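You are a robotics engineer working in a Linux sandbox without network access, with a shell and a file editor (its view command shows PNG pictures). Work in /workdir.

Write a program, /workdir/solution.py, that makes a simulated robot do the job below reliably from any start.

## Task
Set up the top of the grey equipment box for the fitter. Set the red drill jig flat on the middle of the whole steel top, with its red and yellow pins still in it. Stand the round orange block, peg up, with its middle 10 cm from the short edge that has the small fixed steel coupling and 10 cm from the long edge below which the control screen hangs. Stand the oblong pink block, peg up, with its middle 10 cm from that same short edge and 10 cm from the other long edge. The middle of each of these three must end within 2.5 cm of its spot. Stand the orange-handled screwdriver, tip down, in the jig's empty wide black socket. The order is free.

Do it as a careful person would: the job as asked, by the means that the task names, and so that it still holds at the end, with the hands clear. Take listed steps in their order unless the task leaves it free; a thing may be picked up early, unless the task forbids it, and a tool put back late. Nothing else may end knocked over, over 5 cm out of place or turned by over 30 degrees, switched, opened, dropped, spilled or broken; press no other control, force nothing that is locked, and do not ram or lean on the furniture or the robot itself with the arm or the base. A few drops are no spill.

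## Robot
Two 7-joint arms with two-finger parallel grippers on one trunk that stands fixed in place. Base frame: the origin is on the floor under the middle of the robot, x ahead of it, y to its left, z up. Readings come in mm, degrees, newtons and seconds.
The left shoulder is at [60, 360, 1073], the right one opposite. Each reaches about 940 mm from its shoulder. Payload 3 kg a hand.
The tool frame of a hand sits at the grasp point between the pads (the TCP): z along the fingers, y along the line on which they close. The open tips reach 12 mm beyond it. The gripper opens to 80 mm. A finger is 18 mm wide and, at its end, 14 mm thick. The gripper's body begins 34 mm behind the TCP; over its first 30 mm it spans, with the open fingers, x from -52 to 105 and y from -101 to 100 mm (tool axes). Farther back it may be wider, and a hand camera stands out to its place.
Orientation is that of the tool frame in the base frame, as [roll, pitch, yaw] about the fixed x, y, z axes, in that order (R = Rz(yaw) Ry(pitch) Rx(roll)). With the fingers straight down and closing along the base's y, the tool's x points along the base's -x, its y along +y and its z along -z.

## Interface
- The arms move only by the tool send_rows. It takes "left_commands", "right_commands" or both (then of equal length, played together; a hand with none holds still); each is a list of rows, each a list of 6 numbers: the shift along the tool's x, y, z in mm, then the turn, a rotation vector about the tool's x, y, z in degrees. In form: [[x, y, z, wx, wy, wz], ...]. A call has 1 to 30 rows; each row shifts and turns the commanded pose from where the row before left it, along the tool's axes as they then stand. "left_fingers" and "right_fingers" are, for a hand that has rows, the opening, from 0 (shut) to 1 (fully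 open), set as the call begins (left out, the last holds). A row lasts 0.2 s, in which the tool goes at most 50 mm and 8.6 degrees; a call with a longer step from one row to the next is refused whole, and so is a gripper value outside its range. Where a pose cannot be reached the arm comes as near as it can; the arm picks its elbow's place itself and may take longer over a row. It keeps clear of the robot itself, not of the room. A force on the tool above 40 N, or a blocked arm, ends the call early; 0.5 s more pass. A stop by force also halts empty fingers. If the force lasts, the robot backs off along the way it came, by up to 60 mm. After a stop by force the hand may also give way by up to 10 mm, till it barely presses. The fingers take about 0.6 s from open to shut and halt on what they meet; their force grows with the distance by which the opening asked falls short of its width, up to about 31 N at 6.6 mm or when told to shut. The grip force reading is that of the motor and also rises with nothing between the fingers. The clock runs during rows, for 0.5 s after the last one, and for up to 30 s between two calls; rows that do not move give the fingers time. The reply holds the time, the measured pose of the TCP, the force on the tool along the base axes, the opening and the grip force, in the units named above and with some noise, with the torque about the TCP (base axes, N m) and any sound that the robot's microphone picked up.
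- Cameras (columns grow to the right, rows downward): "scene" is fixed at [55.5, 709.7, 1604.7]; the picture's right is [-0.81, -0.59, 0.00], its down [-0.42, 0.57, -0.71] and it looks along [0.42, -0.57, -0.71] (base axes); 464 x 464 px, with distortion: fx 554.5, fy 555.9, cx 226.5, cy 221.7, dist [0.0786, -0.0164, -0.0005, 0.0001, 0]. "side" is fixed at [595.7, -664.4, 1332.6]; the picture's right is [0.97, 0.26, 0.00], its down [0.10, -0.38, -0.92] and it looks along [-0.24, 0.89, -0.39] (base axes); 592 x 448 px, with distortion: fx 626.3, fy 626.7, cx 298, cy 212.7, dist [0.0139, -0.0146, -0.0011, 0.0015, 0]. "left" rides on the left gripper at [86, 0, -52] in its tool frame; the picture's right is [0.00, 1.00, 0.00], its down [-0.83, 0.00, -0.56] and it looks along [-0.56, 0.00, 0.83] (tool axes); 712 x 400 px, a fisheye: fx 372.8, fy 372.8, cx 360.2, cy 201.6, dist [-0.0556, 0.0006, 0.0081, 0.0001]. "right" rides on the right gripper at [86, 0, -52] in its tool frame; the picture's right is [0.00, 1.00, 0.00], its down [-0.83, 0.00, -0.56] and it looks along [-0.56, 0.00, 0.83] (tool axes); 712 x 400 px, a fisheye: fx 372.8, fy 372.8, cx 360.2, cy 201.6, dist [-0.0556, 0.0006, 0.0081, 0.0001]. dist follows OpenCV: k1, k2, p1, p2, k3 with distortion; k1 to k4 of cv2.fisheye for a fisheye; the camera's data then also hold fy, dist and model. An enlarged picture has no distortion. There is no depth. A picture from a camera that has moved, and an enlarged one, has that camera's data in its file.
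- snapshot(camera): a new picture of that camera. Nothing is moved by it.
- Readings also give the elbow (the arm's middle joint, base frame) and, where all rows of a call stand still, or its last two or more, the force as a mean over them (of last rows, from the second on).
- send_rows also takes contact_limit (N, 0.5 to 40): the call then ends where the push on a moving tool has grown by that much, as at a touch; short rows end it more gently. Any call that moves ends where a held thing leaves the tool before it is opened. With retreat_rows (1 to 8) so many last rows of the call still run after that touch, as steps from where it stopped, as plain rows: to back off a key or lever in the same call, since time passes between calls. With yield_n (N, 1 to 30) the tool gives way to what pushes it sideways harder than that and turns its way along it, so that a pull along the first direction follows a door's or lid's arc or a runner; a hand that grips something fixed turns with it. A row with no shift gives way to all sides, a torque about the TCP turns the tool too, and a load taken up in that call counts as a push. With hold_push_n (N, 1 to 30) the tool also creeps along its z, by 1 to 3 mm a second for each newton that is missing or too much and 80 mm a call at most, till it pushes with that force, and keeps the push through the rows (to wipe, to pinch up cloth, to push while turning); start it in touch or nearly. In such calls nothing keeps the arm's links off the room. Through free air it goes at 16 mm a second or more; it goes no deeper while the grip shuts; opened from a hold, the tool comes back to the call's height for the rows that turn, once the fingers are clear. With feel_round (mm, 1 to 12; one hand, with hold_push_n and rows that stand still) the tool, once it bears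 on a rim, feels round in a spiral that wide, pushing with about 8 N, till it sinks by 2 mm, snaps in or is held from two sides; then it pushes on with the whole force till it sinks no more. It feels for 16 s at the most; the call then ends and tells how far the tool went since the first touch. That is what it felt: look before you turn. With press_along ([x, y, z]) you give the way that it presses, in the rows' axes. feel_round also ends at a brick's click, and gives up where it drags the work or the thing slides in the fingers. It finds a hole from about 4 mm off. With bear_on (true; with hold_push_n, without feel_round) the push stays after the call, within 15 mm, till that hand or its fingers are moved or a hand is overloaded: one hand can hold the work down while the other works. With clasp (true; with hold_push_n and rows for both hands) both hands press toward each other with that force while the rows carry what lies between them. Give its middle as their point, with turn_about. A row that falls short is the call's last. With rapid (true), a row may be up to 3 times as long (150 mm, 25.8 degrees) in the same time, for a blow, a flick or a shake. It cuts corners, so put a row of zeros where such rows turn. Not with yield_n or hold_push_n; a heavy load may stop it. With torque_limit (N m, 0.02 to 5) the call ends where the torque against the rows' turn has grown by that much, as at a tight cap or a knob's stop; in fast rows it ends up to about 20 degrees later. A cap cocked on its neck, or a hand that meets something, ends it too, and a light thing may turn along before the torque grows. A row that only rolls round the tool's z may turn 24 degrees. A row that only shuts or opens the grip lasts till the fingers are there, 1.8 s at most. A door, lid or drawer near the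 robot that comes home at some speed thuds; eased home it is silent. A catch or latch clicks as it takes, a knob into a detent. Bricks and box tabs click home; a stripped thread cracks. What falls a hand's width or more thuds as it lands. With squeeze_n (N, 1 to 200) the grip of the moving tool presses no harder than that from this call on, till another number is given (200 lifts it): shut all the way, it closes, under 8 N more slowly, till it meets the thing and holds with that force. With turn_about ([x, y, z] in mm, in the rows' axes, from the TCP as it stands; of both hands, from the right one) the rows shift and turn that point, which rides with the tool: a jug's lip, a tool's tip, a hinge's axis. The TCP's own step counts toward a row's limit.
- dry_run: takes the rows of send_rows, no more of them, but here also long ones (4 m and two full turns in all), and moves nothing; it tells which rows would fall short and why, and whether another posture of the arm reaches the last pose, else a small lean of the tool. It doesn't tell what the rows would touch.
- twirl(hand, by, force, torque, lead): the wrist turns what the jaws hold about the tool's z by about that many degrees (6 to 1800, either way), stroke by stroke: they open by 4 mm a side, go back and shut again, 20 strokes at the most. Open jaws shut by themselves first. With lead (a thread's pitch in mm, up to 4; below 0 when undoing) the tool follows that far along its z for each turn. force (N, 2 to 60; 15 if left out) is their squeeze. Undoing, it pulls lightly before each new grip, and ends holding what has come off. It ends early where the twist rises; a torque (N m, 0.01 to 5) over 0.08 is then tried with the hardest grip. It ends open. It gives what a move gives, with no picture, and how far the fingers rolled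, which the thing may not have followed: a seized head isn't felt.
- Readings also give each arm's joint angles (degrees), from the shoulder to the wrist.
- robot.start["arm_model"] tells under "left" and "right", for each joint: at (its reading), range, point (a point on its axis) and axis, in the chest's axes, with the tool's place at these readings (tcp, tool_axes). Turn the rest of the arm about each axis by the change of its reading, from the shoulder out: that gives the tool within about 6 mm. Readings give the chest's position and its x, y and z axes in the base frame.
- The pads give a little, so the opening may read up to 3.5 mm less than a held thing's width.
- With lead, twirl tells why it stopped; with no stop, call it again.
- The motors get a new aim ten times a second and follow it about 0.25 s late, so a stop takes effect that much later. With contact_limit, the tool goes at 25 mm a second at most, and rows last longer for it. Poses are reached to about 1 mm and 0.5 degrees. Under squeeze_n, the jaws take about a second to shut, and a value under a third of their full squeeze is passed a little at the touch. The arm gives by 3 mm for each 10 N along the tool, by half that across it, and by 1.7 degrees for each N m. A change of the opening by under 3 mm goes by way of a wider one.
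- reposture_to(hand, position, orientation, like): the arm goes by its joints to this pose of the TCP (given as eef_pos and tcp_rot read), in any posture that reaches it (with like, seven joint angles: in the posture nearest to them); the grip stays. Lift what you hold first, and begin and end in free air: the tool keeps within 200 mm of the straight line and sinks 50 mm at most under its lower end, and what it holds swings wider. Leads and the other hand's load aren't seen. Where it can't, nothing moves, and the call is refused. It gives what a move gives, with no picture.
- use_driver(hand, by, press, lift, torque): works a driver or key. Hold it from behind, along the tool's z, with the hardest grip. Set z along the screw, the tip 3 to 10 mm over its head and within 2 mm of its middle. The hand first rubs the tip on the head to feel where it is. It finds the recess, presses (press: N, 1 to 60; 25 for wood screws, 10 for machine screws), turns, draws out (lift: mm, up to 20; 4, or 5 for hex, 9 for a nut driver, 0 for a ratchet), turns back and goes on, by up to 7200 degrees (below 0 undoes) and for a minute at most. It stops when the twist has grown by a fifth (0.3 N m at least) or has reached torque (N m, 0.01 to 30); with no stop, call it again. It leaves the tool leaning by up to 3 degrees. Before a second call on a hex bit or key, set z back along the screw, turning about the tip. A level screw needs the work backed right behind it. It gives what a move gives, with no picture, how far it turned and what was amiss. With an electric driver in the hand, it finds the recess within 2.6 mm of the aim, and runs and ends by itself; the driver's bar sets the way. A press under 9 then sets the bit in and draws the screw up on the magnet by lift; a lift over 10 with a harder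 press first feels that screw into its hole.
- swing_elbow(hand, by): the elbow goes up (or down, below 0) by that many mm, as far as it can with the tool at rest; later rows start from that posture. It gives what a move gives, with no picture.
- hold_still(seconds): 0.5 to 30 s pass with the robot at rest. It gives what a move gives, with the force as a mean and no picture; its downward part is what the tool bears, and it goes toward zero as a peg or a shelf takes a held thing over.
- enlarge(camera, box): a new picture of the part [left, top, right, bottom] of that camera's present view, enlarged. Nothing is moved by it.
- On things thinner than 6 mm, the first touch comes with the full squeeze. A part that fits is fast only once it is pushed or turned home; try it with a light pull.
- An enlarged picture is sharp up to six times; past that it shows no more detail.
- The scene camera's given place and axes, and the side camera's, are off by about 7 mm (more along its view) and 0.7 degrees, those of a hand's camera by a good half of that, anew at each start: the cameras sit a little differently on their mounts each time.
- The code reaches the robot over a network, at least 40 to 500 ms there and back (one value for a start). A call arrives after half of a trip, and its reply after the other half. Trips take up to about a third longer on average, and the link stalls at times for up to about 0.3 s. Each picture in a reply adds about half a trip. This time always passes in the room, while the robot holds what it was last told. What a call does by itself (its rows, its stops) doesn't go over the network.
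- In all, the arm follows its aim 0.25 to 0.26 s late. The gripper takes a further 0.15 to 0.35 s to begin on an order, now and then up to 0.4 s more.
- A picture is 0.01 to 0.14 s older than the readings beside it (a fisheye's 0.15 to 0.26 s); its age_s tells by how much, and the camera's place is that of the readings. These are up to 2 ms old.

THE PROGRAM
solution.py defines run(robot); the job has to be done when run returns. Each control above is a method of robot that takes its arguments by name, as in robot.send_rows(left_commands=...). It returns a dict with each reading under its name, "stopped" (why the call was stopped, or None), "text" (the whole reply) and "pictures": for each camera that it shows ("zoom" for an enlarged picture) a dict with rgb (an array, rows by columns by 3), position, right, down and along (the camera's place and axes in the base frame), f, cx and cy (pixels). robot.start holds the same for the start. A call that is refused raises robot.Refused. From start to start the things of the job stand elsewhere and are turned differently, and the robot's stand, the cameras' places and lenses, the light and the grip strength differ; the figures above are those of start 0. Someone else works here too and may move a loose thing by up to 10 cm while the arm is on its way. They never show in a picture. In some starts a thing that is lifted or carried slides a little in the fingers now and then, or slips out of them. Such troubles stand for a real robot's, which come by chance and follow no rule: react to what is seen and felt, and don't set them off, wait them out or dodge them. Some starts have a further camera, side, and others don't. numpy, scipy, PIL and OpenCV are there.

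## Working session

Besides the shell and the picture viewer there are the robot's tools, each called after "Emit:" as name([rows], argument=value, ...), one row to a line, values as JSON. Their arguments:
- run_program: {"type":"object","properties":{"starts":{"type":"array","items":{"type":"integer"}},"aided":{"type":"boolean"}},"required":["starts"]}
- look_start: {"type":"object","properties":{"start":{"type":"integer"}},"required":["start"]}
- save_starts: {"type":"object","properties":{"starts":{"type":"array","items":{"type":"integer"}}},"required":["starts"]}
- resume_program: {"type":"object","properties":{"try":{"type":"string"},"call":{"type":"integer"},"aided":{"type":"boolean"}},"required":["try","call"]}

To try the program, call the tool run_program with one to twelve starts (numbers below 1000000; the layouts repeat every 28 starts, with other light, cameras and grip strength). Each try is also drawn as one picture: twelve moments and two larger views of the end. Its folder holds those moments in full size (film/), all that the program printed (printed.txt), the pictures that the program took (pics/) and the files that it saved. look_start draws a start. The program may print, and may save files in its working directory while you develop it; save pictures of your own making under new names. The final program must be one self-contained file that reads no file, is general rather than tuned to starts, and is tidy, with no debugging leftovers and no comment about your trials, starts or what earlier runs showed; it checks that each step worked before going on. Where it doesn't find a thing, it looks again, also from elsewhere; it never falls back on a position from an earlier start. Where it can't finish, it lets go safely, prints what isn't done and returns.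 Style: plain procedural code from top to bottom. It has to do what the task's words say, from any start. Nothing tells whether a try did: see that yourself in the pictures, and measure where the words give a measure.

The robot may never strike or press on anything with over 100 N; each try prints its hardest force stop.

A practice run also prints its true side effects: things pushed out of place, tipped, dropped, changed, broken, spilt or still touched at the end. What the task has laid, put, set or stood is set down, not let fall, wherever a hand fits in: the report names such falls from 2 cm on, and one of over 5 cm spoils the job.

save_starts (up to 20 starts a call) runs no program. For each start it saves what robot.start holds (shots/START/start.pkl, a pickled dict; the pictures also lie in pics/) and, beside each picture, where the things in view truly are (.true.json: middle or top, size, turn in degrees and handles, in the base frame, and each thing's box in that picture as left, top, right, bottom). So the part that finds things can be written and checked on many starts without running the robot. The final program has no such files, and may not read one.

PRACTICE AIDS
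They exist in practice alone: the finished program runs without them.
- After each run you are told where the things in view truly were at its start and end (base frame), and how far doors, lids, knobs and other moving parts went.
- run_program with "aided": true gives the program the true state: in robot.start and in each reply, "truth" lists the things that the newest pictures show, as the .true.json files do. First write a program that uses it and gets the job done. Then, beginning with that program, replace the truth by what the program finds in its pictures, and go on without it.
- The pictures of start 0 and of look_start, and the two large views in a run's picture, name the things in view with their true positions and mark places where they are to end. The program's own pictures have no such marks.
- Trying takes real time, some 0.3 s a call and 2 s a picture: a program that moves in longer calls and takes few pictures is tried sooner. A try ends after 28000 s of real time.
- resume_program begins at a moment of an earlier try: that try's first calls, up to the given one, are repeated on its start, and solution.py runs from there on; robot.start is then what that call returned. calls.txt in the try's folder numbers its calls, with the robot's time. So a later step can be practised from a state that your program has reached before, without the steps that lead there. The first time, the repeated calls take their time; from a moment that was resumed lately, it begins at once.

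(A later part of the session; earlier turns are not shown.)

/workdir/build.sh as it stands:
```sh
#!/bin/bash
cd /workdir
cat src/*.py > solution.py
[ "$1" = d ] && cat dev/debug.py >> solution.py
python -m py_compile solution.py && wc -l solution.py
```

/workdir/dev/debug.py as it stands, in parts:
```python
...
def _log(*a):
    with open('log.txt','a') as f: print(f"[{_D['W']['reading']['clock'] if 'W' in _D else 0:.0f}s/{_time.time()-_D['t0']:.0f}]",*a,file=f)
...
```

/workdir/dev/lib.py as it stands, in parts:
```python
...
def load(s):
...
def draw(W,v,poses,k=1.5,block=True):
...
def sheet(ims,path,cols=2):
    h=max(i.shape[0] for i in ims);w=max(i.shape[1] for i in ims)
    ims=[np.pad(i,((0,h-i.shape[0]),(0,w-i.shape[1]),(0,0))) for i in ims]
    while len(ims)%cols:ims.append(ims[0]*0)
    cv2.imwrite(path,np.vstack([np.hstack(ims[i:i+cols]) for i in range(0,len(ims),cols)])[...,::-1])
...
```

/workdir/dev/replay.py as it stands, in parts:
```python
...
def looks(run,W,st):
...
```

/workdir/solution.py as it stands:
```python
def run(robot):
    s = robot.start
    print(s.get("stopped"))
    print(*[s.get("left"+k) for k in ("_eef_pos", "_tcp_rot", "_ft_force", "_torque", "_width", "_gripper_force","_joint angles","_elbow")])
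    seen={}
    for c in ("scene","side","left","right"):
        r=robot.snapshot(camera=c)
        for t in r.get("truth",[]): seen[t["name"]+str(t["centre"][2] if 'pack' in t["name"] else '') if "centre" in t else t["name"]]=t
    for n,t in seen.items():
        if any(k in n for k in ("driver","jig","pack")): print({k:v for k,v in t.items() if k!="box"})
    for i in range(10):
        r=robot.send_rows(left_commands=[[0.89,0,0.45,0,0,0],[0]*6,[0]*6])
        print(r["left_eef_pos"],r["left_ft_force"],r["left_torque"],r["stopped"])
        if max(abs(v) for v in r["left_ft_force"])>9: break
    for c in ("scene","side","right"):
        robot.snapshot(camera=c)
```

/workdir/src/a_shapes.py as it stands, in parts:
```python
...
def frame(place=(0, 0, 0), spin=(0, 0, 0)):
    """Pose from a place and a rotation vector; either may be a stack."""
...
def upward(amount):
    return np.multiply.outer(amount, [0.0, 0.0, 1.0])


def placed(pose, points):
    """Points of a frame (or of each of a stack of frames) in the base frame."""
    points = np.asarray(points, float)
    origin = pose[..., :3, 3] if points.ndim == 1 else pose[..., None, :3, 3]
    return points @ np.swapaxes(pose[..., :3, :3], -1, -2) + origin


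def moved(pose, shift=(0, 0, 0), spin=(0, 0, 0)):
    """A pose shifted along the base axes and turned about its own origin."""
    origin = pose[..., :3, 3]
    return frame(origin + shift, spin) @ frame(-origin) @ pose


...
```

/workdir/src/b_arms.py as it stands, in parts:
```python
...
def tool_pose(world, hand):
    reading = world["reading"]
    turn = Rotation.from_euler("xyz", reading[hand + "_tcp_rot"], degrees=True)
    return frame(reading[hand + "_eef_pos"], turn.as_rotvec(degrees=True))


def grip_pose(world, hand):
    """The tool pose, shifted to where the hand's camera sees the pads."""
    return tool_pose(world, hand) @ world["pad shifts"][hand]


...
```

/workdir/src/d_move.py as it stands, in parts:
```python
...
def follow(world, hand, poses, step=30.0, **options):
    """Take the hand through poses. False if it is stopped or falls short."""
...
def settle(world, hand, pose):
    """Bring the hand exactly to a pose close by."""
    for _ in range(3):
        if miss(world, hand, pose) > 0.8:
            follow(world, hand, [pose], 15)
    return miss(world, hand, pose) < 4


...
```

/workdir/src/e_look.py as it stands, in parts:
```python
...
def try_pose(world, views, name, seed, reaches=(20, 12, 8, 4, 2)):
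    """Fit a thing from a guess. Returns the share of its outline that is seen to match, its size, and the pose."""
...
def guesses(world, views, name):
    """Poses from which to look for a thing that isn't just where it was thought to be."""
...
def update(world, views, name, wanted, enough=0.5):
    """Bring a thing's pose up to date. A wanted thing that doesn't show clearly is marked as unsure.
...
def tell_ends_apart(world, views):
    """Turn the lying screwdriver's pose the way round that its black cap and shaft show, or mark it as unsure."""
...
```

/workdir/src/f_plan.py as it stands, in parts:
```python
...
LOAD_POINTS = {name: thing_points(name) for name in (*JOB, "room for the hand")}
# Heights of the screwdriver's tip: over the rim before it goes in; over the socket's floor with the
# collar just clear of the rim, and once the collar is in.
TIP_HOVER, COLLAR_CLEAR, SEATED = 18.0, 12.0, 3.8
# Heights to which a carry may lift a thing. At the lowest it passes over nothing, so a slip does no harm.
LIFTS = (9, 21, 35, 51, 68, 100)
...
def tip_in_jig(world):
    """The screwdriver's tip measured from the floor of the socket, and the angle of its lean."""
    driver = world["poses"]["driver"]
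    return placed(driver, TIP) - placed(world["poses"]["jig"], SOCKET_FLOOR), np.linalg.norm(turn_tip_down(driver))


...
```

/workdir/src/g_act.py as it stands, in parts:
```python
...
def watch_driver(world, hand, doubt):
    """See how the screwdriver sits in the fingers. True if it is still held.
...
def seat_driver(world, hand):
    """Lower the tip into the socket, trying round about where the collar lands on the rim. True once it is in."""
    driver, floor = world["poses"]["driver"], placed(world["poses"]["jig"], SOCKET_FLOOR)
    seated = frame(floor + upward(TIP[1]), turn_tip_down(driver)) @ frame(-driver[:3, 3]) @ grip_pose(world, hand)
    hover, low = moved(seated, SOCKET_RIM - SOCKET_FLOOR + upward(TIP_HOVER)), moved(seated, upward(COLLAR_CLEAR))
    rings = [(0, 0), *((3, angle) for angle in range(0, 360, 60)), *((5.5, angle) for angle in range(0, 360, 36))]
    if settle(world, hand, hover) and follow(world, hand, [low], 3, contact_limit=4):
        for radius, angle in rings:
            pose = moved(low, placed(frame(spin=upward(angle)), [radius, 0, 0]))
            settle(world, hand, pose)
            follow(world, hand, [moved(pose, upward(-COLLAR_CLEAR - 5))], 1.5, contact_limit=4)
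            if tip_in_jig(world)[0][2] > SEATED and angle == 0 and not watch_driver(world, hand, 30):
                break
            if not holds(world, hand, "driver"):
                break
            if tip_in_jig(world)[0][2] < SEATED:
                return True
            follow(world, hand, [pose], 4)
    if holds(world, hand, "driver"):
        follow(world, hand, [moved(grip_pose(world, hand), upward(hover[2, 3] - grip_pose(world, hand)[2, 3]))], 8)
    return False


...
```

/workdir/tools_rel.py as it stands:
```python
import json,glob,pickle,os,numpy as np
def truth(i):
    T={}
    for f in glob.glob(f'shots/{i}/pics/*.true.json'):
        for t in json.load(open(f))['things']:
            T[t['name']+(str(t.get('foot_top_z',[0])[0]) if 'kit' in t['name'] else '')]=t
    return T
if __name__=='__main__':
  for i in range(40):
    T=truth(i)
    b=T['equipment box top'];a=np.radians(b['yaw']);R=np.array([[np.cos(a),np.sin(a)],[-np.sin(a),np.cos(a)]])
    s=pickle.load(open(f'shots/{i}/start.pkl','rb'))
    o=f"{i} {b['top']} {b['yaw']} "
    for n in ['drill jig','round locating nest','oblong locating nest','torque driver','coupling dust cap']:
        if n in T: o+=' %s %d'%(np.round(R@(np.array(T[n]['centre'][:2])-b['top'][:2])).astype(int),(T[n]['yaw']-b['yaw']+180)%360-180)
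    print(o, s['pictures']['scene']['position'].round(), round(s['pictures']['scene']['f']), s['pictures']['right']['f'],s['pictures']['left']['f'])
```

```bash
cd /workdir && cat src/c_vision.py; cat dev/replay.py
```

```text
# ---------------------------------------------------------------- pictures

def make_view(world, camera, picture):
    """A picture with its camera's data and, for each pixel, how far away the robot blocks the view."""
    view = {key: value for key, value in picture.items() if key != "rgb"}
    view.update(camera=camera, image=np.asarray(picture["rgb"], np.float32), frame=frame(picture["position"]))
    view["frame"][:3, :3] = np.column_stack([picture["right"], picture["down"], picture["along"]])
    view["blocked"] = np.full(view["image"].shape[:2], 1e4, np.float32)
    view["tool"] = tool_pose(world, camera) if camera in HANDS else None
    balls = robot_balls(world)
    local = placed(np.linalg.inv(camera_pose(world, view)), balls[:, :3])
    distances, pixels = np.linalg.norm(local, axis=1), project(world, view, balls[:, :3])
    for index in np.argsort(-distances):
        if local[index, 2] > 30 + balls[index, 3] and np.abs(pixels[index]).max() < 5e3:
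            radius = view["f"] * balls[index, 3] / distances[index]
            cv2.circle(view["blocked"], tuple(map(int, pixels[index])), int(radius) + 1, distances[index], -1)
    return view


def camera_pose(world, view):
    return view["frame"] @ frame(*np.split(world["mounts"][view["camera"]], 2))


def project(world, view, points):
    pose = camera_pose(world, view)
    local = (points - pose[:3, 3]) @ pose[:3, :3]
    flat = local[..., :2] / np.maximum(local[..., 2:], 1e-3)
    radius = np.maximum(np.hypot(flat[..., :1], flat[..., 1:]), 1e-9)
    dist, usable = view.get("dist"), radius < 3.0
    if dist is not None and view.get("model") == "fisheye":
        angle = np.arctan(radius)
        flat = flat * (angle * np.polyval([*dist[3::-1], 1], angle ** 2) / radius)
    elif dist is not None:
        usable, skew = radius < 1.1, np.array([dist[3], dist[2]])
        scale = np.polyval([dist[4], dist[1], dist[0], 1], radius ** 2) + 2 * (flat @ skew)[..., None]
        flat = flat * scale + radius ** 2 * skew
    return np.where(usable, flat * [view["f"], view.get("fy", view["f"])] + [view["cx"], view["cy"]], -1e4)


def sample(image, pixels, mode=cv2.INTER_LINEAR):
    return cv2.remap(image, pixels.astype(np.float32), None, mode, borderMode=cv2.BORDER_REPLICATE)


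def in_sight(view, points, pixels):
    """Which of a grid of points are in the picture and not behind the robot."""
    rows, columns = view["blocked"].shape
    inside = (pixels.min(-1) > 5) & (pixels[..., 0] < columns - 6) & (pixels[..., 1] < rows - 6)
    distance = np.linalg.norm(points - view["position"], axis=-1)
    return inside & (sample(view["blocked"], pixels, cv2.INTER_NEAREST) > distance)


def behind(origin, points, part, pose):
    """Which points a part hides from origin."""
    normals = part["planes"][:, :3] @ pose[:3, :3].T
    height = normals @ (origin - pose[:3, 3]) + part["planes"][:, 3]
    slope = (points - origin) @ normals.T + 1e-9
    crossing = -height / slope
    return np.where(slope < 0, crossing, 0).max(1) < np.where(slope > 0, crossing, 1).min(1)


# ---------------------------------------------------------------- fitting shapes to edges

def silhouette(view, camera, part, pose):
    """Points on the outline of a part as a camera sees it, with the directions outward and along."""
    corners = placed(pose, part["corners"])
    local = (corners - camera[:3, 3]) @ camera[:3, :3]
    if local[:, 2].min() < 15:
        return None
    order = cv2.convexHull((local[:, :2] / local[:, 2:]).astype(np.float32), returnPoints=False)[:, 0]
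    ring = corners[np.append(order, order[0])]
    run = np.r_[0, np.cumsum(np.linalg.norm(np.diff(ring, axis=0), axis=1))]
    count = int(np.clip(run[-1] * view["f"] / np.linalg.norm(local.mean(0)) / 4, 8, 200))
    at = (np.arange(count) + 0.5) * run[-1] / count
    side = np.searchsorted(run, at) - 1
    along = (ring[side + 1] - ring[side]) / np.diff(run)[side, None]
    points = ring[side] + along * (at - run[side])[:, None]
    outward = np.cross(along, points - camera[:3, 3])
    outward /= np.linalg.norm(outward, axis=1, keepdims=True)
    return points, outward * np.sign(((points - corners.mean(0)) * outward).sum(1, keepdims=True)), along


def find_edges(world, view, poses, name, reach):
    """A row for each visible outline point: place, outward, offset of the edge seen, pixels per mm, weight."""
    camera, found = camera_pose(world, view), [np.zeros((0, 9))]
    for part in SHAPES[name]:
        edge = None if part["cue"] is None else silhouette(view, camera, part, poses[name])
        if edge is None:
            continue
        points, outward, along = edge
        pixels, ahead, beyond = project(world, view, np.stack([points, points + 0.1 * along, points + 0.1 * outward]))
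        keep = in_sight(view, points[None], pixels[None])[0] & (points[:, 2] > world["height"] + 3)
        for thing, pose in poses.items():
            for blocker in SHAPES[thing]:
                if blocker is not part and keep.any():
                    keep[keep] = ~behind(camera[:3, 3], points[keep] + outward[keep], blocker, pose)
        if not keep.any():
            continue
        points, outward, pixels, ahead, beyond = (rows[keep] for rows in (points, outward, pixels, ahead, beyond))
        normal = (ahead - pixels)[:, ::-1] * [1, -1]
        normal /= np.maximum(np.linalg.norm(normal, axis=1, keepdims=True), 1e-9)
        scale = 10 * ((beyond - pixels) * normal).sum(1)
        normal, scale = normal * np.sign(scale)[:, None], np.maximum(np.abs(scale), 1e-6)
        half = int(np.clip(reach * np.median(scale), 3, 60) * 2)
        steps = np.arange(-half - 4, half + 5) * 0.5
        colours = sample(view["image"], pixels[:, None] + steps[:, None] * normal[:, None])
        profile = colours @ np.transpose(part["cue"])
        drop = sum(profile[:, 3 - k:-3 - k] - profile[:, 3 + k:len(steps) - 3 + k] for k in (1, 2, 3)).max(2) / 3
        peaks = drop[:, 1:-1] * (drop[:, 1:-1] >= np.maximum(drop[:, :-2], drop[:, 2:]))
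        best = 1 + np.argmax(peaks * (1 - 0.3 * (steps[4:-4] / steps[-5]) ** 2), 1)
        before, peak, after = (drop[np.arange(len(best)), best + k] for k in (-1, 0, 1))
        offset = steps[3 + best] + np.clip((after - before) / np.maximum(2 * peak - before - after, 1e-6), -2, 2) / 4
        weight = np.clip((peak - 8) / 25, 0, 1) * (peak >= np.maximum(before, after))
        found.append(np.c_[points, outward, offset / scale, scale, weight])
    return np.vstack(found)


# What a fit may change: shift along x, y, z and turn about them.
FLAT, SHIFT_ONLY = np.diag([1, 1, 0, 0, 0, 1]), np.diag([1, 1, 1, 0, 0, 0])
FREE, FIXED = np.eye(6), np.zeros((6, 6))
MOUNT_DOUBT = {"left": (4, 0.4), "right": (4, 0.4), "scene": (8, 0.7), "side": (8, 0.7)}


def fit(world, views, poses, names, reaches, freedom=FLAT, cameras=()):
    """Move the named poses onto the edges seen; with cameras, also their mounts and the top's height.

    Returns for each name how many outline points have an edge on them, and how many are in sight.
    """
    size = 6 * (len(names) + len(cameras)) + 1
    stiffness = np.concatenate([np.tile([0.05, 0.05, 0.05, 0.02, 0.02, 0.02], len(names)),
                                *(5 / np.repeat(MOUNT_DOUBT[camera], 3) ** 2 for camera in cameras), [0.05]])
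    for reach in reaches:
        edges, slopes, owners = [], [], []
        for view, (index, name) in itertools.product(views, enumerate(names)):
            edge = find_edges(world, view, poses, name, reach)
            points, outward, slope = edge[:, :3], edge[:, 3:6], np.zeros((len(edge), size))
            lever = np.radians(np.cross(points - poses[name][:3, 3], outward))
            slope[:, 6 * index:6 * index + 6] = np.c_[outward, lever] @ freedom
            if view["camera"] in cameras:
                at, camera = 6 * (len(names) + cameras.index(view["camera"])), camera_pose(world, view)
                lever = np.radians(np.cross(points - camera[:3, 3], outward))
                slope[:, at:at + 6] = -np.c_[outward @ camera[:3, :3], lever @ camera[:3, :3]]
                slope[:, -1] = outward[:, 2] * freedom.any()
            edges.append(edge)
            slopes.append(slope)
            owners += [index] * len(edge)
        slopes, (offsets, scales, weights) = np.vstack(slopes), np.vstack(edges)[:, 6:].T
        pull = -stiffness * np.concatenate([np.zeros(6 * len(names)), *(world["mounts"][c] for c in cameras), [0]])
        noise, step = np.hypot(0.25, 0.5 / scales), np.zeros(size)
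        for softness in (1.0, 0.5, 0.25, 0.12, 0.12):
            misfit = (offsets - slopes @ step) / np.maximum(1.5 * noise, softness * reach)
            weighted = slopes.T * weights / (noise * (1 + misfit ** 2)) ** 2
            step = np.linalg.solve(weighted @ slopes + np.diag(stiffness), weighted @ offsets + pull)
        changes = step[:-1].reshape(-1, 6)
        world["height"] += step[-1]
        for name, change in zip(names, changes):
            poses[name] = moved(poses[name], change[:3] + upward(step[-1]), change[3:])
        for camera, change in zip(cameras, changes[len(names):]):
            world["mounts"][camera] = world["mounts"][camera] + change
    on_edge = (weights > 0.2) & (np.abs(offsets - slopes @ step) < 1.2 + 1 / scales)
    return {name: (on_edge[np.equal(owners, index)].sum(), owners.count(index)) for index, name in enumerate(names)}


# ---------------------------------------------------------------- searching

# Usual value and spread of warmth, (red - blue) / red, and of hue, (green - blue) / (red - blue).
COLOURS = {"jig": (0.58, 0.18, 0.11, 0.10), "round": (0.47, 0.13, 0.35, 0.10),
           "oblong": (0.35, 0.13, 0.28, 0.10), "driver": (0.62, 0.22, 0.34, 0.10)}
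GLARE_WARMTH, GLARE_HUE = 0.09, 0.7  # what the blocks fade to where they glare
# Width, length, corner radius and height of the face that shows a thing's colour from above.
FACES = {"jig": (149, 199, 12, 12), "oblong": (114, 70, 12, 60), "round": (76, 76, 38, 60),
         "driver": (26, 98, 2, 18), "packs": (229, 114, 12, 53)}
CELL = 5.0


def likeness(view, name):
    """How well each pixel has the colour of a thing, from 0 to 1."""
    if name not in view:
        image = cv2.blur(view["image"], (2, 2))
        some = image[::4, ::4].reshape(-1, 3)
        level = some.mean(1)
        grey = np.vstack([some[(level > 60) & (level < 220) & (np.ptp(some, axis=1) < 0.3 * level)], [128] * 3])
        red, green, blue = np.moveaxis(image / np.median(grey / grey.mean(1, keepdims=True), 0), 2, 0)
        warmth, hue = (red - blue) / (red + 15), (green - blue) / np.maximum(red - blue, 1)
        for thing, (usual_warmth, warmth_spread, usual_hue, hue_spread) in COLOURS.items():
            glare = np.clip((image[..., 1] - 180) / 65, 0, 1) * (thing in BLOCKS)
            cold = (warmth - usual_warmth * (1 - glare) - GLARE_WARMTH * glare) / (warmth_spread * (1 - glare / 2))
            odd = (hue - usual_hue * (1 - glare) - GLARE_HUE * glare) / (hue_spread * (1 + 1.5 * glare))
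            view[thing] = np.float32(np.exp(-(cold ** 2 + odd ** 2) / 2) * (warmth > 0.12 - 0.08 * glare))
        view["packs"] = np.float32(np.clip((image @ PALE[0]) / np.median(grey @ PALE[0]) - 1, 0, 0.5) * 2)
    return view[name]


def ground_grid(middle, half, z, cell):
    line = np.arange(-half, half + 1, cell)
    return np.stack(np.broadcast_arrays(middle[0] + line[:, None], middle[1] + line, z), -1)


def stamp(width, length, corner, yaw, half):
    corners = placed(frame(spin=upward(yaw)), np.insert(outline(width, length, corner), 2, 0, axis=1))
    mask = np.zeros((2 * half + 1, 2 * half + 1), np.uint8)
    cv2.fillConvexPoly(mask, np.int32((corners[:, 1::-1] / CELL + half) * 16), 255, cv2.LINE_AA, 4)
    return np.float32(mask) / 255


def search_thing(world, views, name, middle, half):
    """Poses in which a thing's face, lying flat near middle, best covers its colour."""
    width, length, corner, z = FACES[name]
    grid = ground_grid(middle, half, world["height"] + z, CELL)
    total, seen = np.zeros((2, *grid.shape[:2]), np.float32)
    for view in views:
        pixels = project(world, view, grid)
        sight = in_sight(view, grid, pixels)
        total += sample(likeness(view, name), pixels) * sight
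        seen += sight
    evidence = total / (seen + 0.3)
    if "top" in world:
        evidence[inside_top(world["top"], grid) < -30] = 0
    for block in BLOCKS:
        if block != name and block in world["poses"] and block not in world["unsure"]:
            local = np.abs(placed(np.linalg.inv(world["poses"][block]), grid))
            evidence[(local[..., :2] < SHAPES[block][0]["half"][:2]).all(-1)] = 0
    size, matches = int(np.hypot(width, length) / 2 / CELL) + 5, []
    for yaw in range(0, 1 if name == "round" else 180, 6):
        face = stamp(width, length, corner, yaw, size)
        ring = stamp(width + 30, length + 30, corner + 15, yaw, size) - face
        kernel = face / face.sum() - 0.7 * ring / ring.sum()
        score = cv2.filter2D(evidence, -1, kernel, borderType=cv2.BORDER_CONSTANT)
        matches.append((score.max(), yaw, grid.reshape(-1, 3)[score.argmax()]))
    best = int(np.argmax([match[0] for match in matches]))
    choices = matches[best % 5::5] if name == "oblong" else [matches[best]]
    flips = (0, 180) if name in ("jig", "driver") else (0,)
    return [frame(place + upward(HANDLE_RADIUS * (name == "driver") - z), upward(yaw + flip))
            for score, yaw, place in choices for flip in flips if score > 0.08]


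def edge_field(world, views, grid, blur):
    """Edges that the views agree on in the plane of a grid, as complex numbers of twice their angle."""
    total, seen = np.zeros(grid.shape[:2], complex), np.zeros(grid.shape[:2])
    for view in views:
        pixels = project(world, view, grid)
        grey = sample(cv2.GaussianBlur(view["image"].mean(2), (0, 0), blur), pixels)
        grey = np.log(cv2.GaussianBlur(grey, (0, 0), 0.8) + 30)
        slope = cv2.Sobel(grey, -1, 0, 1) + 1j * cv2.Sobel(grey, -1, 1, 0)
        sight = cv2.erode(np.uint8(in_sight(view, grid, pixels)), np.ones((5, 5)))
        total += sight * slope ** 2 / (np.abs(slope) ** 2 + 0.2 ** 2)
        seen += sight
    return total / (seen + 1)


def search_top(world, views):
    """Pose of the outline of the top round the things found, and how well its weaker pair of sides shows."""
    ring = outline(TOP_WIDTH, TOP_LENGTH, TOP_CORNER) @ [1, 1j]
    ring = np.append(ring, ring[0])
    run = np.r_[0, np.cumsum(np.abs(np.diff(ring)))]
    rim = np.interp(np.linspace(0, run[-1], 560, endpoint=False), run, ring)
    across = -np.exp(2j * np.angle(np.roll(rim, -1) - np.roll(rim, 1)))

    places = np.array([world["poses"][name][:3, 3] for name in JOB if name not in world["unsure"]])
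    grid = ground_grid(np.median(places, 0), 747.5, world["height"], CELL)
    spectrum, matches = np.fft.fft2(edge_field(world, views, grid, 1.0)), []
    for turn in np.exp(1j * np.radians(np.arange(0, 180, 2))):
        kernel = np.zeros(spectrum.shape, complex)
        cells = np.round(rim * turn / CELL)
        kernel[cells.real.astype(int), cells.imag.astype(int)] = across * turn ** 2
        score = np.fft.ifft2(spectrum * np.fft.fft2(kernel).conj()).real / np.count_nonzero(kernel)
        for place in places:
            local = ((place - grid)[..., :2] @ [1, 1j]) / turn
            score -= 0.1 * ((np.abs(local.real) > TOP_WIDTH / 2) | (np.abs(local.imag) > TOP_LENGTH / 2))
        matches.append((score.max(), turn, grid.reshape(-1, 3)[score.argmax()]))
    _, rough_turn, middle = max(matches, key=lambda match: match[0])

    field = edge_field(world, views, ground_grid(middle, 450, world["height"], 2.0), 0.7)
    shifts, matches = (np.arange(-10, 11)[:, None] + 1j * np.arange(-10, 11)).ravel(), []
    for turn in rough_turn * np.exp(1j * np.radians(np.arange(-2, 2.1, 0.2))):
        cells = np.round((shifts[:, None] + rim * turn + 450 + 450j) / 2.0)
        match = (field[cells.real.astype(int), cells.imag.astype(int)] * np.conj(across * turn ** 2)).real
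        best = match.mean(1).argmax()
        matches.append((match[best], turn, shifts[best]))
    match, turn, shift = max(matches, key=lambda match: match[0].mean())
    strength = min(match[across.real > 0.9].mean(), match[across.real < -0.9].mean())
    return frame(middle + [shift.real, shift.imag, 0], upward(np.angle(turn, deg=True))), strength


def coupling_contrast(world, views, top):
    """How much more rugged the pictures are at the coupling's place than on the steel beside it."""
    middle, ratios = placed(top, COUPLING), []
    if gaps(world["poses"].items(), middle[None] + upward(10)).min() < 5:
        return 0.0
    for view in views:
        grey, ruggedness = np.log(view["image"].mean(2) + 30), []
        for offset in (0, 0, 22), (-70, 15, 0), (70, 15, 0):
            grid = ground_grid(placed(top, COUPLING + offset), 14, world["height"] + offset[2], 2.0)
            pixels = project(world, view, grid)
            ruggedness.append(sample(grey, pixels).std() if in_sight(view, grid, pixels).all() else np.nan)
        if not np.isnan(ruggedness).any():
            ratios.append(ruggedness[0] / (min(ruggedness[1:]) + 0.01))
    return np.median(ratios) if ratios else 0.0

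# replay the looks of a clean run from its pictures alone (joints by IK)
exec(open('dev/lib.py').read())
import json
from PIL import Image
def fr(c):return np.r_[np.c_[c['right'],c['down'],c['along'],c['position']],[[0,0,0,1]]]
def looks(run,W,st):
    d=glob.glob(f'runs/{run}*')[0]
    W0=dict(W,reading=st);off={h:np.linalg.inv(fr(st['pictures'][h]))@tool_pose(W0,h) for h in HANDS}
    groups=[];last=-9
    for f in sorted(glob.glob(d+'/pics/*.json')):
        n=int(f.split('/')[-1][:3]);cam=f[:-5].split('_')[-1];p=json.load(open(f));p['rgb']=np.array(Image.open(f[:-5]+'.png').convert('RGB'))
        if n-last>1:groups.append([])
        last=n;groups[-1].append((n,cam,p))
    r=dict(st)
    for g in groups:
        for n,cam,p in g:
            if cam in HANDS:
                T=fr(p)@off[cam];r[cam+'_eef_pos']=T[:3,3];r[cam+'_tcp_rot']=Rotation.from_matrix(T[:3,:3]).as_euler('xyz',degrees=True)
                r[cam+'_joint angles']=inverse(W['arms'][cam],T[None])[0][0]
        W['reading']=dict(r);V=[]
        for n,cam,p in g:
            if cam=='zoom':V[-1]=make_view(W,V[-1]['camera'],p)
            else:V.append(make_view(W,cam,p))
        yield g[0][0],V
```

```bash
cd /workdir && ./build.sh && export OMP_NUM_THREADS=1 OPENBLAS_NUM_THREADS=1 && cat dev/lib.py | head -40; ls shots | head -50 | tr '\n' ' '; cat dev/show.py | head -40
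```

```text
1507 solution.py
import pickle,sys,time,glob,os
for f in sorted(glob.glob('/workdir/src/*.py')): exec(compile(open(f).read(),f,'exec'))
np.set_printoptions(precision=2,suppress=True,linewidth=170)
sys.path.insert(0,'/workdir')
from tools_rel import truth
NM={'drill jig':'jig','round locating nest':'round','oblong locating nest':'oblong','torque driver':'driver','sealed kit pack':'packs'}
def true_poses(T):
    P={}
    for t in T:
        if t['name'] in NM:
            n=NM[t['name']];P[n]=frame([*t['centre'][:2],866.],[0,0,t['yaw']])
            if n=='driver':P[n]=P[n]@frame([0,-25.2,13])
    top=P['jig']@frame([-110,-50,0])
    return P,top
def blank(st):
    return dict(reading=st,arms={h:read_arm(st,h) for h in HANDS},mounts={c:np.zeros(6) for c in MOUNT_DOUBT},height=866.,poses={},unsure=set(),**{"pad shifts":{h:np.eye(4) for h in HANDS},"failed grasps":[],"holding":None})
def load(s):
    P=pickle.load(open(f'/workdir/data/v{s}.pkl','rb'));st=pickle.load(open(f'/workdir/shots/{s}/start.pkl','rb'));W=blank(st)
    lines=[l for l in open(f'/workdir/runs/006_start{s}/printed.txt') if l.startswith(('left','right'))]
    import re
    qs={h:[np.array(re.findall(r'\[(.*?)\]',l)[2].split(),float) for l in lines if l.startswith(h)] for h in HANDS}
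    views=[];k={h:0 for h in HANDS}
    for i,p in enumerate(P):
        r=dict(st)
        if i>=4:
            for h in HANDS:
                if p['cam']==h:k[h]+=1
                q=qs[h][k[h] if p['cam']==h else 0];T=forward(W['arms'][h],q[None])[0][0]
                if p['cam']==h:
                    fr=lambda c:np.r_[np.c_[c['right'],c['down'],c['along'],c['position']],[[0,0,0,1]]]
                    W['reading']=st;T=fr(p['pic'])@np.linalg.inv(fr(st['pictures'][h]))@tool_pose(W,h)
                r[h+'_joint angles']=q;r[h+'_eef_pos']=T[:3,3];r[h+'_tcp_rot']=Rotation.from_matrix(T[:3,:3]).as_euler('xyz',degrees=True)
        W['reading']=r;views.append(make_view(W,p['cam'],p['pic']))
    return (views,W,*true_poses(P[0]['read']['truth']))
def loadstart(s):
    st=pickle.load(open(f'/workdir/shots/{s}/start.pkl','rb'));W=blank(st)
    return ([make_view(W,c,p) for c,p in st['pictures'].items()],W,*true_poses(truth(s).values()))
def draw(W,v,poses,k=1.5,block=True):
    im=v['image'].copy()
    if block: im[v['blocked']<9e3]*=[.7,1,.7]
0 1 10 11 12 13 14 15 16 17 18 19 2 20 21 22 23 24 25 26 27 28 29 3 30 31 32 33 34 35 36 37 38 39 4 5 6 7 8 9 exec(open('dev/lib.py').read())
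def loadlook(run,n):
    W,views,T=pickle.load(open(glob.glob(f'runs/{run}*/look{int(n):02d}.pkl')[0],'rb'))
    for v in views:v['image']=v['image'].astype(np.float32);v['blocked']=v['blocked'].astype(np.float32)
    return W,views,T
if __name__=='__main__':
    ims=[]
    for a in sys.argv[2:]:
        W,views,T=loadlook(sys.argv[1],a.split(':')[0])
        for n in FACES:update(W,views,n,n=='driver')
        for i,v in enumerate(views):
            if ':' not in a or str(i) in a.split(':')[1]:ims.append(draw(W,v,W['poses'],min(800/v['image'].shape[1],520/v['image'].shape[0])))
    sheet(ims,'v/a.png')
```

Emit:
save_starts(starts=[519])

```text
shots/519: start.pkl, pics/000_scene.true.json, pics/000_right.true.json, pics/000_left.true.json, pics/000_side.true.json
```

```bash
cd /workdir && export OMP_NUM_THREADS=1 OPENBLAS_NUM_THREADS=1 && sed -n '40,70p' dev/lib.py; cat > dev/t16.py <<'EOF'
exec(open('dev/replay.py').read())
W,_,T=pickle.load(open('runs/047_start519/look20.pkl','rb'))
st=pickle.load(open('shots/519/start.pkl','rb'))
W['holding']=None
ims=[];keep={}
for n,V in looks('046_start519',W,st):
    if n<150:continue
    keep[n]=(dict(W['reading']),V)
pickle.dump((W,keep),open('/tmp/k519.pkl','wb'))
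print(keep.keys())
EOF
python dev/t16.py; cat > dev/t17.py <<'EOF'
exec(open('dev/lib.py').read())
W,keep=pickle.load(open('/tmp/k519.pkl','rb'))
W['poses']['jig']=frame([555,174.5,W['height']])
ims=[]
for n in (157,165):
    W['reading'],V=keep[n]
    for t in FACES:update(W,V,t,t=='driver')
    print(n,W['poses']['driver'][:3,3],W['poses']['driver'][:3,1])
    tell_ends_apart(W,V)
    ims+=[draw(W,v,W['poses'],1) for v in V]
last=None
for n in (178,187,196,212,225,265,321):
    W['reading'],V=keep[n];W['holding']=('left',['driver'])
    T=tool_pose(W,'left')
    if last is not None:W['poses']['driver']=T@np.linalg.inv(last)@W['poses']['driver']
    last=T;g=W['poses']['driver']
    a=try_pose(W,V,'driver',g,(8,4,2,1.5))
    print(n,'pad in driver',placed(np.linalg.inv(g),grip_pose(W,'left')[:3,3]),'first',a[:2],placed(np.linalg.inv(a[2]),grip_pose(W,'left')[:3,3]))
    for s in guesses(W,V,'driver'):
        a=try_pose(W,V,'driver',s);print('    ',round(a[0],2),a[1],placed(np.linalg.inv(a[2]),grip_pose(W,'left')[:3,3]))
    for t in FACES:update(W,V,t,t=='driver')
    print('   ->',placed(np.linalg.inv(W['poses']['driver']),grip_pose(W,'left')[:3,3]),*tip_in_jig(W))
    if n in(187,212):ims+=[draw(W,v,W['poses'],400/v['image'].shape[0]) for v in V]
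sheet(ims,'/tmp/a.png')
EOF
python dev/t17.py
```

```text
    if block: im[v['blocked']<9e3]*=[.7,1,.7]
    im=cv2.resize(im.astype(np.uint8),None,fx=k,fy=k,interpolation=cv2.INTER_CUBIC)
    for n in poses:
        for e in find_edges(W,v,poses,n,2):
            p=(project(W,v,e[:3])+.5)*k-.5
            cv2.circle(im,tuple(int(x) for x in p),1,(0,255,0) if e[8]>.2 and abs(e[6])<1.2+1/e[7] else (0,0,255),-1)
    if 'top' in W:
        o=outline(450,688,40);o=np.vstack([np.linspace(a,b,max(2,int(np.linalg.norm(a-b)/15))) for a,b in zip(o,np.roll(o,1,0))])
        for p in (project(W,v,placed(W['top'],np.insert(o,2,0,axis=1)))+.5)*k-.5:cv2.circle(im,tuple(int(x) for x in p),1,(255,0,255),-1)
    return im
def sheet(ims,path,cols=2):
    h=max(i.shape[0] for i in ims);w=max(i.shape[1] for i in ims)
    ims=[np.pad(i,((0,h-i.shape[0]),(0,w-i.shape[1]),(0,0))) for i in ims]
    while len(ims)%cols:ims.append(ims[0]*0)
    cv2.imwrite(path,np.vstack([np.hstack(ims[i:i+cols]) for i in range(0,len(ims),cols)])[...,::-1])
def err(a,b,sym=360):
    d=(a-b)[:3,3];y=(azimuth(a[:3,1])-azimuth(b[:3,1])+sym/2)%sym-sym/2
    return f'{np.linalg.norm(d[:2]):.1f}/{y:.1f}'
dict_keys([157, 165, 178, 187, 196, 212, 225, 265, 321, 337, 350, 387, 442, 456, 469, 507, 563, 579, 592, 631, 690, 694, 707, 716, 725, 746, 751])
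157 [404.51 226.46 879.63] [0. 1. 0.]
165 [404.38 226.31 879.63] [-0.  1.  0.]
178 pad in driver [2.29 1.52 7.  ] first (np.float64(0.8064516129032258), 269) [0.38 1.02 6.64]
     0.47 342 [ 4.92 36.93  6.5 ]
     0.8 269 [0.36 1.   6.62]
     0.81 269 [0.38 1.01 6.64]
     0.36 340 [  0.36 -49.91   6.45]
     0.8 269 [0.38 1.01 6.66]
     0.79 269 [0.3  1.   6.64]
     0.8 269 [0.38 1.03 6.7 ]
     0.45 289 [3.91 3.56 8.91]
   -> [0.38 1.02 6.64] [-148.8    97.08   11.99] 89.80493373158751
187 pad in driver [0.38 1.02 6.64] first (np.float64(0.6104218362282878), 393) [0.26 6.55 9.29]
     0.34 411 [ 5.59 22.99 -4.59]
     0.58 403 [0.13 6.4  8.96]
     0.61 391 [0.3  6.54 9.26]
     0.47 381 [ 0.4  -7.93  9.09]
     0.61 397 [ 0.11  7.15 10.59]
     0.56 402 [ 0.79  7.44 11.55]
     0.59 393 [ 0.84  6.97 10.29]
     0.55 391 [1.1  6.27 8.9 ]
   -> [0.26 6.55 9.29] [-148.92  -13.43   66.11] 0.2948514767187708
196 pad in driver [0.26 6.55 9.29] first (np.float64(0.6604215456674473), 417) [-0.2   6.65 10.1 ]
     0.3 394 [ 6.76 33.98 -1.93]
     0.66 420 [-0.24  6.69 10.17]
     0.66 416 [-0.19  6.65 10.1 ]
     0.43 373 [ -0.07 -18.45   9.57]
     0.67 414 [0.44 6.29 9.51]
     0.67 415 [0.24 6.31 9.5 ]
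     0.67 415 [0.55 6.4  9.71]
     0.67 413 [0.04 6.17 9.22]
   -> [-0.2   6.65 10.1 ] [-3.43 -2.66 57.5 ] 0.3494918445531041
212 pad in driver [-0.2   6.65 10.1 ] first (np.float64(0.62), 340) [ 0.66  6.93 10.32]
     0.4 369 [-8.96 18.03  5.7 ]
     0.62 341 [-8.86  7.07  5.73]
     0.63 340 [ 0.66  6.93 10.33]
     0.49 340 [  0.16 -14.65  10.19]
     0.62 344 [ 0.34  7.32 10.88]
     0.62 339 [ 0.63  6.97 10.4 ]
     0.61 339 [ 0.02  6.83 10.09]
     0.62 331 [0.56 6.37 9.11]
   -> [ 0.66  6.93 10.32] [-1.16 -3.41 10.95] 0.12732230876095954
225 pad in driver [ 0.66  6.93 10.32] first (np.float64(0.6142857142857143), 340) [ 0.53  6.87 10.33]
     0.31 395 [ 0.03 26.36 10.76]
     0.62 339 [ 0.53  6.87 10.32]
     0.63 338 [ 0.54  6.85 10.32]
     0.47 339 [ -0.13 -14.12  10.08]
     0.62 340 [ 0.5   6.92 10.42]
     0.62 338 [ 0.56  6.84 10.3 ]
     0.61 337 [-0.28  6.9  10.31]
     0.6 339 [-0.05  6.58  9.79]
   -> [ 0.53  6.87 10.33] [ 1.66 -3.09 11.48] 0.28889768996604187
265 pad in driver [ 0.53  6.87 10.33] first (np.float64(0.6257142857142857), 340) [ 0.39  6.57 10.2 ]
     0.31 412 [-8.47 33.4  24.2 ]
     0.63 340 [ 0.39  6.56 10.2 ]
     0.63 340 [ 0.39  6.56 10.2 ]
     0.47 338 [ -0.2  -14.28   9.93]
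     0.63 342 [ 0.3   6.67 10.39]
     0.63 340 [ 0.4   6.57 10.21]
     0.61 342 [ 0.15  6.52 10.04]
     0.63 332 [-0.    6.23  9.48]
   -> [ 0.39  6.57 10.2 ] [ 3.6  -2.44 11.24] 0.38568834548219905
321 pad in driver [ 0.39  6.57 10.2 ] first (np.float64(0.6450116009280742), 421) [-0.21  6.43 10.03]
     0.29 400 [ 3.04 34.15 -4.58]
     0.65 421 [-0.22  6.44 10.05]
     0.65 421 [-0.2   6.42 10.02]
     0.44 379 [ -0.06 -18.08   9.43]
     0.66 413 [0.23 6.02 9.29]
     0.65 413 [0.08 6.04 9.3 ]
     0.66 414 [0.5  6.08 9.43]
     0.65 413 [0.03 5.85 8.94]
   -> [-0.21  6.43 10.03] [ 4.24 -5.76 60.19] 0.12634229434438057
```

```bash
cd /workdir && cp -r src src_bak9 && cat dev/sub.py && python - <<'EOF'
p='src/g_act.py';s=open(p).read()
old='''    """Lower the tip into the socket, trying round about where the collar lands on the rim. True once it is in."""
'''
new='''    """Lower the tip into the socket, trying round about where the collar lands on the rim. True once it is in.

    A try that ends a collar's depth below the one before has reached the floor, whatever the pictures made of it.
    """
'''
assert old in s;s=s.replace(old,new)
old='''    if settle(world, hand, hover) and follow(world, hand, [low], 3, contact_limit=4):
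'''
new='''    landings = [-np.inf]
'''+old
assert old in s;s=s.replace(old,new)
old='''            if tip_in_jig(world)[0][2] > SEATED and angle == 0 and not watch_driver(world, hand, 30):
'''
new='''            landings.append(grip_pose(world, hand)[2, 3])
            if abs(landings[-2] - landings[-1] - COLLAR_DEPTH) < 1.5:
                world["poses"]["driver"] = moved(world["poses"]["driver"], upward(-tip_in_jig(world)[0][2]))
'''+old
assert old in s;s=s.replace(old,new)
open(p,'w').write(s)
p='src/f_plan.py';s=open(p).read()
old='''# Heights of the screwdriver's tip: over the rim before it goes in; over the socket's floor with the
# collar just clear of the rim, and once the collar is in.
TIP_HOVER, COLLAR_CLEAR, SEATED = 18.0, 12.0, 3.8
'''
new='''# Heights of the screwdriver's tip: over the rim before it goes in; over the socket's floor with the
# collar just clear of the rim, with the collar on the rim, and once the collar is in.
TIP_HOVER, COLLAR_CLEAR, COLLAR_DEPTH, SEATED = 18.0, 12.0, 7.0, 3.8
'''
assert old in s;s=s.replace(old,new)
open(p,'w').write(s)
EOF
grep -h -E "stop (left|right) touch|seat " runs/0{3,4}*/log.txt 2>/dev/null | head -0
python - <<'EOF'
import glob,re
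# heights of successive landings in logged runs
for f in sorted(glob.glob('/workdir/runs/0[34]*/log.txt')):
    L=open(f).read().splitlines();seq=[];on=False
    for l in L:
        if 'plan_stand' in l:seq=[]
        m=re.search(r'stop send_rows.*?\[\s*([-\d.]+)\s+([-\d.]+)\s+([-\d.]+)\s*\]',l)
        if m:seq.append(float(m.group(3)))
        if ' seat ' in l:
            if len(seq)>1:print(f.split('/')[3],l.split()[-1],seq)
            seq=[]
EOF
```

```text
def sub(path,old,new):
    import glob
    path=glob.glob(f'/workdir/src/{path}*')[0] if len(path)==1 else path
    s=open(path).read(); assert s.count(old)==1,(path,old,s.count(old)); open(path,'w').write(s.replace(old,new))
def swap(path,start,end,new):
    import glob
    path=glob.glob(f'/workdir/src/{path}*')[0]
    s=open(path).read();a=s.index(start);b=s.index(end,a) if end else len(s);open(path,'w').write(s[:a]+new+s[b:])
044_start412 True [984.3, 984.2, 977.3]
044_start415 True [981.6, 981.6, 981.8, 974.5]
045_start440 True [982.4, 982.5, 975.5]
045_start471 True [983.7, 983.4, 983.6, 983.8, 976.5]
047_start519 True [982.7, 982.8, 982.7, 975.8]
```

```bash
cd /workdir && ./build.sh d && cat >> solution.py <<'EOF'

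_wd=watch_driver
def watch_driver(W,h,doubt):
    r=_wd(W,h,doubt)
    d=W['poses']['driver']
    if r and d[2,1]<-.9:
        W['poses']['driver']=moved(d,upward(5.5));_log('   injected',*tip_in_jig(W))
    return r
EOF
python -m py_compile solution.py
```

```text
1595 solution.py
```

Emit:
run_program(starts=[519,506,511], aided=true)

```text
start 519: the program ran to its end; ended at 370 s after 203 calls; force stops 0; side effects: none; picture: runs/050_start519/film.png
truly, at the start (base frame, mm): drill jig middle [664.0, 220.0, 887.0], turned 0.0 degrees; equipment box top top [554.0, 120.0, 866.0], turned 0.0 degrees; round locating nest middle [380.0, 440.0, 907.0], turned 0.0 degrees; oblong locating nest middle [719.0, 445.0, 907.0], turned 1.0 degrees; torque driver middle [404.0, 170.0, 879.0], turned 0.0 degrees; jig's bush socket top [664.0, 285.0, 867.0], turned 0.0 degrees; coupling dust cap middle [550.0, -135.0, 909.0], turned 0.0 degrees; sealed kit pack middle [545.0, 435.0, 906.0], turned 1.0 degrees; red locating pin middle [664.0, 155.0, 919.0], turned 0.0 degrees; sealed kit pack middle [543.0, 435.0, 879.0], turned 0.0 degrees; yellow locating pin middle [664.0, 220.0, 911.0], turned 0.0 degrees; pendant power switch middle [311.0, 230.0, 795.0], turned to 90.0 degrees (shut 0.0, open 90.0); pendant stop button middle [311.0, 50.0, 803.0], slid to 0.0 (shut 0.0, open 5.0)
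truly, at the end (base frame, mm): drill jig middle [553.0, 171.0, 887.0], turned 0.0 degrees; equipment box top top [554.0, 120.0, 866.0], turned 0.0 degrees; round locating nest middle [427.0, -72.0, 907.0], turned 0.0 degrees; oblong locating nest middle [680.0, -74.0, 907.0], turned 2.0 degrees; torque driver middle [549.0, 234.0, 951.0], turned 80.0 degrees; jig's bush socket top [553.0, 236.0, 867.0], turned 0.0 degrees; sealed kit pack middle [545.0, 435.0, 906.0], turned 1.0 degrees; sealed kit pack middle [543.0, 435.0, 879.0], turned 0.0 degrees
truly, parts that move: pendant power switch turns from 0 (shut) to 90 (open) degrees: 90 at the start, 90 to 90 on the way, 90 at the end; pendant stop button slides from 0 (shut) to 5 (open) mm: 0 at the start, 0 to 0 on the way, 0 at the end; equipment box isolator turns from 0 (shut) to 90 (open) degrees: 90 at the start, 90 to 90 on the way, 90 at the end; antenna turns from 0 (shut) to 180 (open) degrees: 0 at the start, 0 to 0 on the way, 0 at the end; emergency stop button slides from 0 (shut) to 6 (open) mm: 0 at the start, 0 to 0 on the way, 0 at the end; blue reset button slides from 0 (shut) to 3 (open) mm: -0 at the start, -0 to -0 on the way, -0 at the end; equipment box door turns from 0 (shut) to 110 (open) degrees: 0 at the start, 0 to 0 on the way, 0 at the end
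Done: all four things are in their places.

start 506: the program ran to its end; ended at 316 s after 209 calls; force stops 0; side effects: none; picture: runs/050_start506/film.png
truly, at the start (base frame, mm): drill jig middle [664.0, 77.0, 887.0], turned 0.0 degrees; equipment box top top [554.0, -23.0, 866.0], turned 0.0 degrees; round locating nest middle [380.0, 297.0, 907.0], turned 0.0 degrees; oblong locating nest middle [719.0, 302.0, 907.0], turned 1.0 degrees; torque driver middle [404.0, 27.0, 879.0], turned 0.0 degrees; jig's bush socket top [664.0, 142.0, 867.0], turned 0.0 degrees; coupling dust cap middle [550.0, -278.0, 909.0], turned 0.0 degrees; sealed kit pack middle [545.0, 292.0, 906.0], turned 1.0 degrees; sealed kit pack middle [543.0, 292.0, 879.0], turned 0.0 degrees; red locating pin middle [664.0, 12.0, 919.0], turned 0.0 degrees; yellow locating pin middle [664.0, 77.0, 911.0], turned 0.0 degrees; emergency stop button middle [687.0, -340.0, 749.0], slid to 0.0 (shut 0.0, open 6.0)
truly, at the end (base frame, mm): drill jig middle [554.0, 28.0, 887.0], turned 0.0 degrees; equipment box top top [554.0, -23.0, 866.0], turned 0.0 degrees; round locating nest middle [427.0, -212.0, 907.0], turned 0.0 degrees; oblong locating nest middle [678.0, -213.0, 907.0], turned 91.0 degrees; torque driver middle [546.0, 83.0, 949.0], turned -42.0 degrees; jig's bush socket top [554.0, 93.0, 867.0], turned 0.0 degrees; coupling dust cap middle [550.0, -278.0, 909.0], turned 0.0 degrees; sealed kit pack middle [545.0, 292.0, 906.0], turned 1.0 degrees; sealed kit pack middle [543.0, 292.0, 879.0], turned 0.0 degrees
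truly, parts that move: emergency stop button slides from 0 (shut) to 6 (open) mm: 0 at the start, 0 to 0 on the way, 0 at the end; pendant power switch turns from 0 (shut) to 90 (open) degrees: 90 at the start, 90 to 90 on the way, 90 at the end; pendant stop button slides from 0 (shut) to 5 (open) mm: 0 at the start, 0 to 0 on the way, 0 at the end; equipment box isolator turns from 0 (shut) to 90 (open) degrees: 90 at the start, 90 to 90 on the way, 90 at the end; equipment box door turns from 0 (shut) to 110 (open) degrees: 0 at the start, 0 to 0 on the way, 0 at the end; antenna turns from 0 (shut) to 180 (open) degrees: 0 at the start, 0 to 0 on the way, 0 at the end; blue reset button slides from 0 (shut) to 3 (open) mm: -0 at the start, -0 to -0 on the way, -0 at the end
Done: all four things are in their places.

start 511: the program ran to its end; ended at 383 s after 216 calls; force stops 0; side effects: none; picture: runs/050_start511/film.png
truly, at the start (base frame, mm): drill jig middle [599.0, 140.0, 887.0], turned 0.0 degrees; equipment box top top [489.0, 40.0, 866.0], turned 0.0 degrees; round locating nest middle [315.0, 360.0, 907.0], turned 0.0 degrees; oblong locating nest middle [654.0, 365.0, 907.0], turned 1.0 degrees; torque driver middle [339.0, 90.0, 879.0], turned 0.0 degrees; jig's bush socket top [599.0, 205.0, 867.0], turned 0.0 degrees; sealed kit pack middle [480.0, 355.0, 906.0], turned 1.0 degrees; coupling dust cap middle [485.0, -215.0, 909.0], turned 0.0 degrees; sealed kit pack middle [478.0, 355.0, 879.0], turned 0.0 degrees; red locating pin middle [599.0, 75.0, 919.0], turned 0.0 degrees; yellow locating pin middle [599.0, 140.0, 911.0], turned 0.0 degrees; emergency stop button middle [622.0, -277.0, 749.0], slid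 to 0.0 (shut 0.0, open 6.0)
truly, at the end (base frame, mm): drill jig middle [491.0, 90.0, 887.0], turned 0.0 degrees; equipment box top top [489.0, 40.0, 866.0], turned 0.0 degrees; round locating nest middle [363.0, -155.0, 907.0], turned 1.0 degrees; oblong locating nest middle [618.0, -155.0, 907.0], turned 2.0 degrees; torque driver middle [493.0, 154.0, 951.0], turned 80.0 degrees; jig's bush socket top [492.0, 155.0, 867.0], turned 0.0 degrees; coupling dust cap middle [485.0, -215.0, 909.0], turned 0.0 degrees; sealed kit pack middle [480.0, 355.0, 906.0], turned 1.0 degrees; sealed kit pack middle [478.0, 355.0, 879.0], turned 0.0 degrees
truly, parts that move: emergency stop button slides from 0 (shut) to 6 (open) mm: 0 at the start, 0 to 0 on the way, 0 at the end; pendant power switch turns from 0 (shut) to 90 (open) degrees: 90 at the start, 90 to 90 on the way, 90 at the end; pendant stop button slides from 0 (shut) to 5 (open) mm: 0 at the start, 0 to 0 on the way, 0 at the end; antenna turns from 0 (shut) to 180 (open) degrees: 0 at the start, 0 to 0 on the way, 0 at the end; blue reset button slides from 0 (shut) to 3 (open) mm: -0 at the start, -0 to -0 on the way, -0 at the end; equipment box isolator turns from 0 (shut) to 90 (open) degrees: 90 at the start, 90 to 90 on the way, 90 at the end; equipment box door turns from 0 (shut) to 110 (open) degrees: 0 at the start, 0 to 0 on the way, 0 at the end
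Done: all four things are in their places.
```

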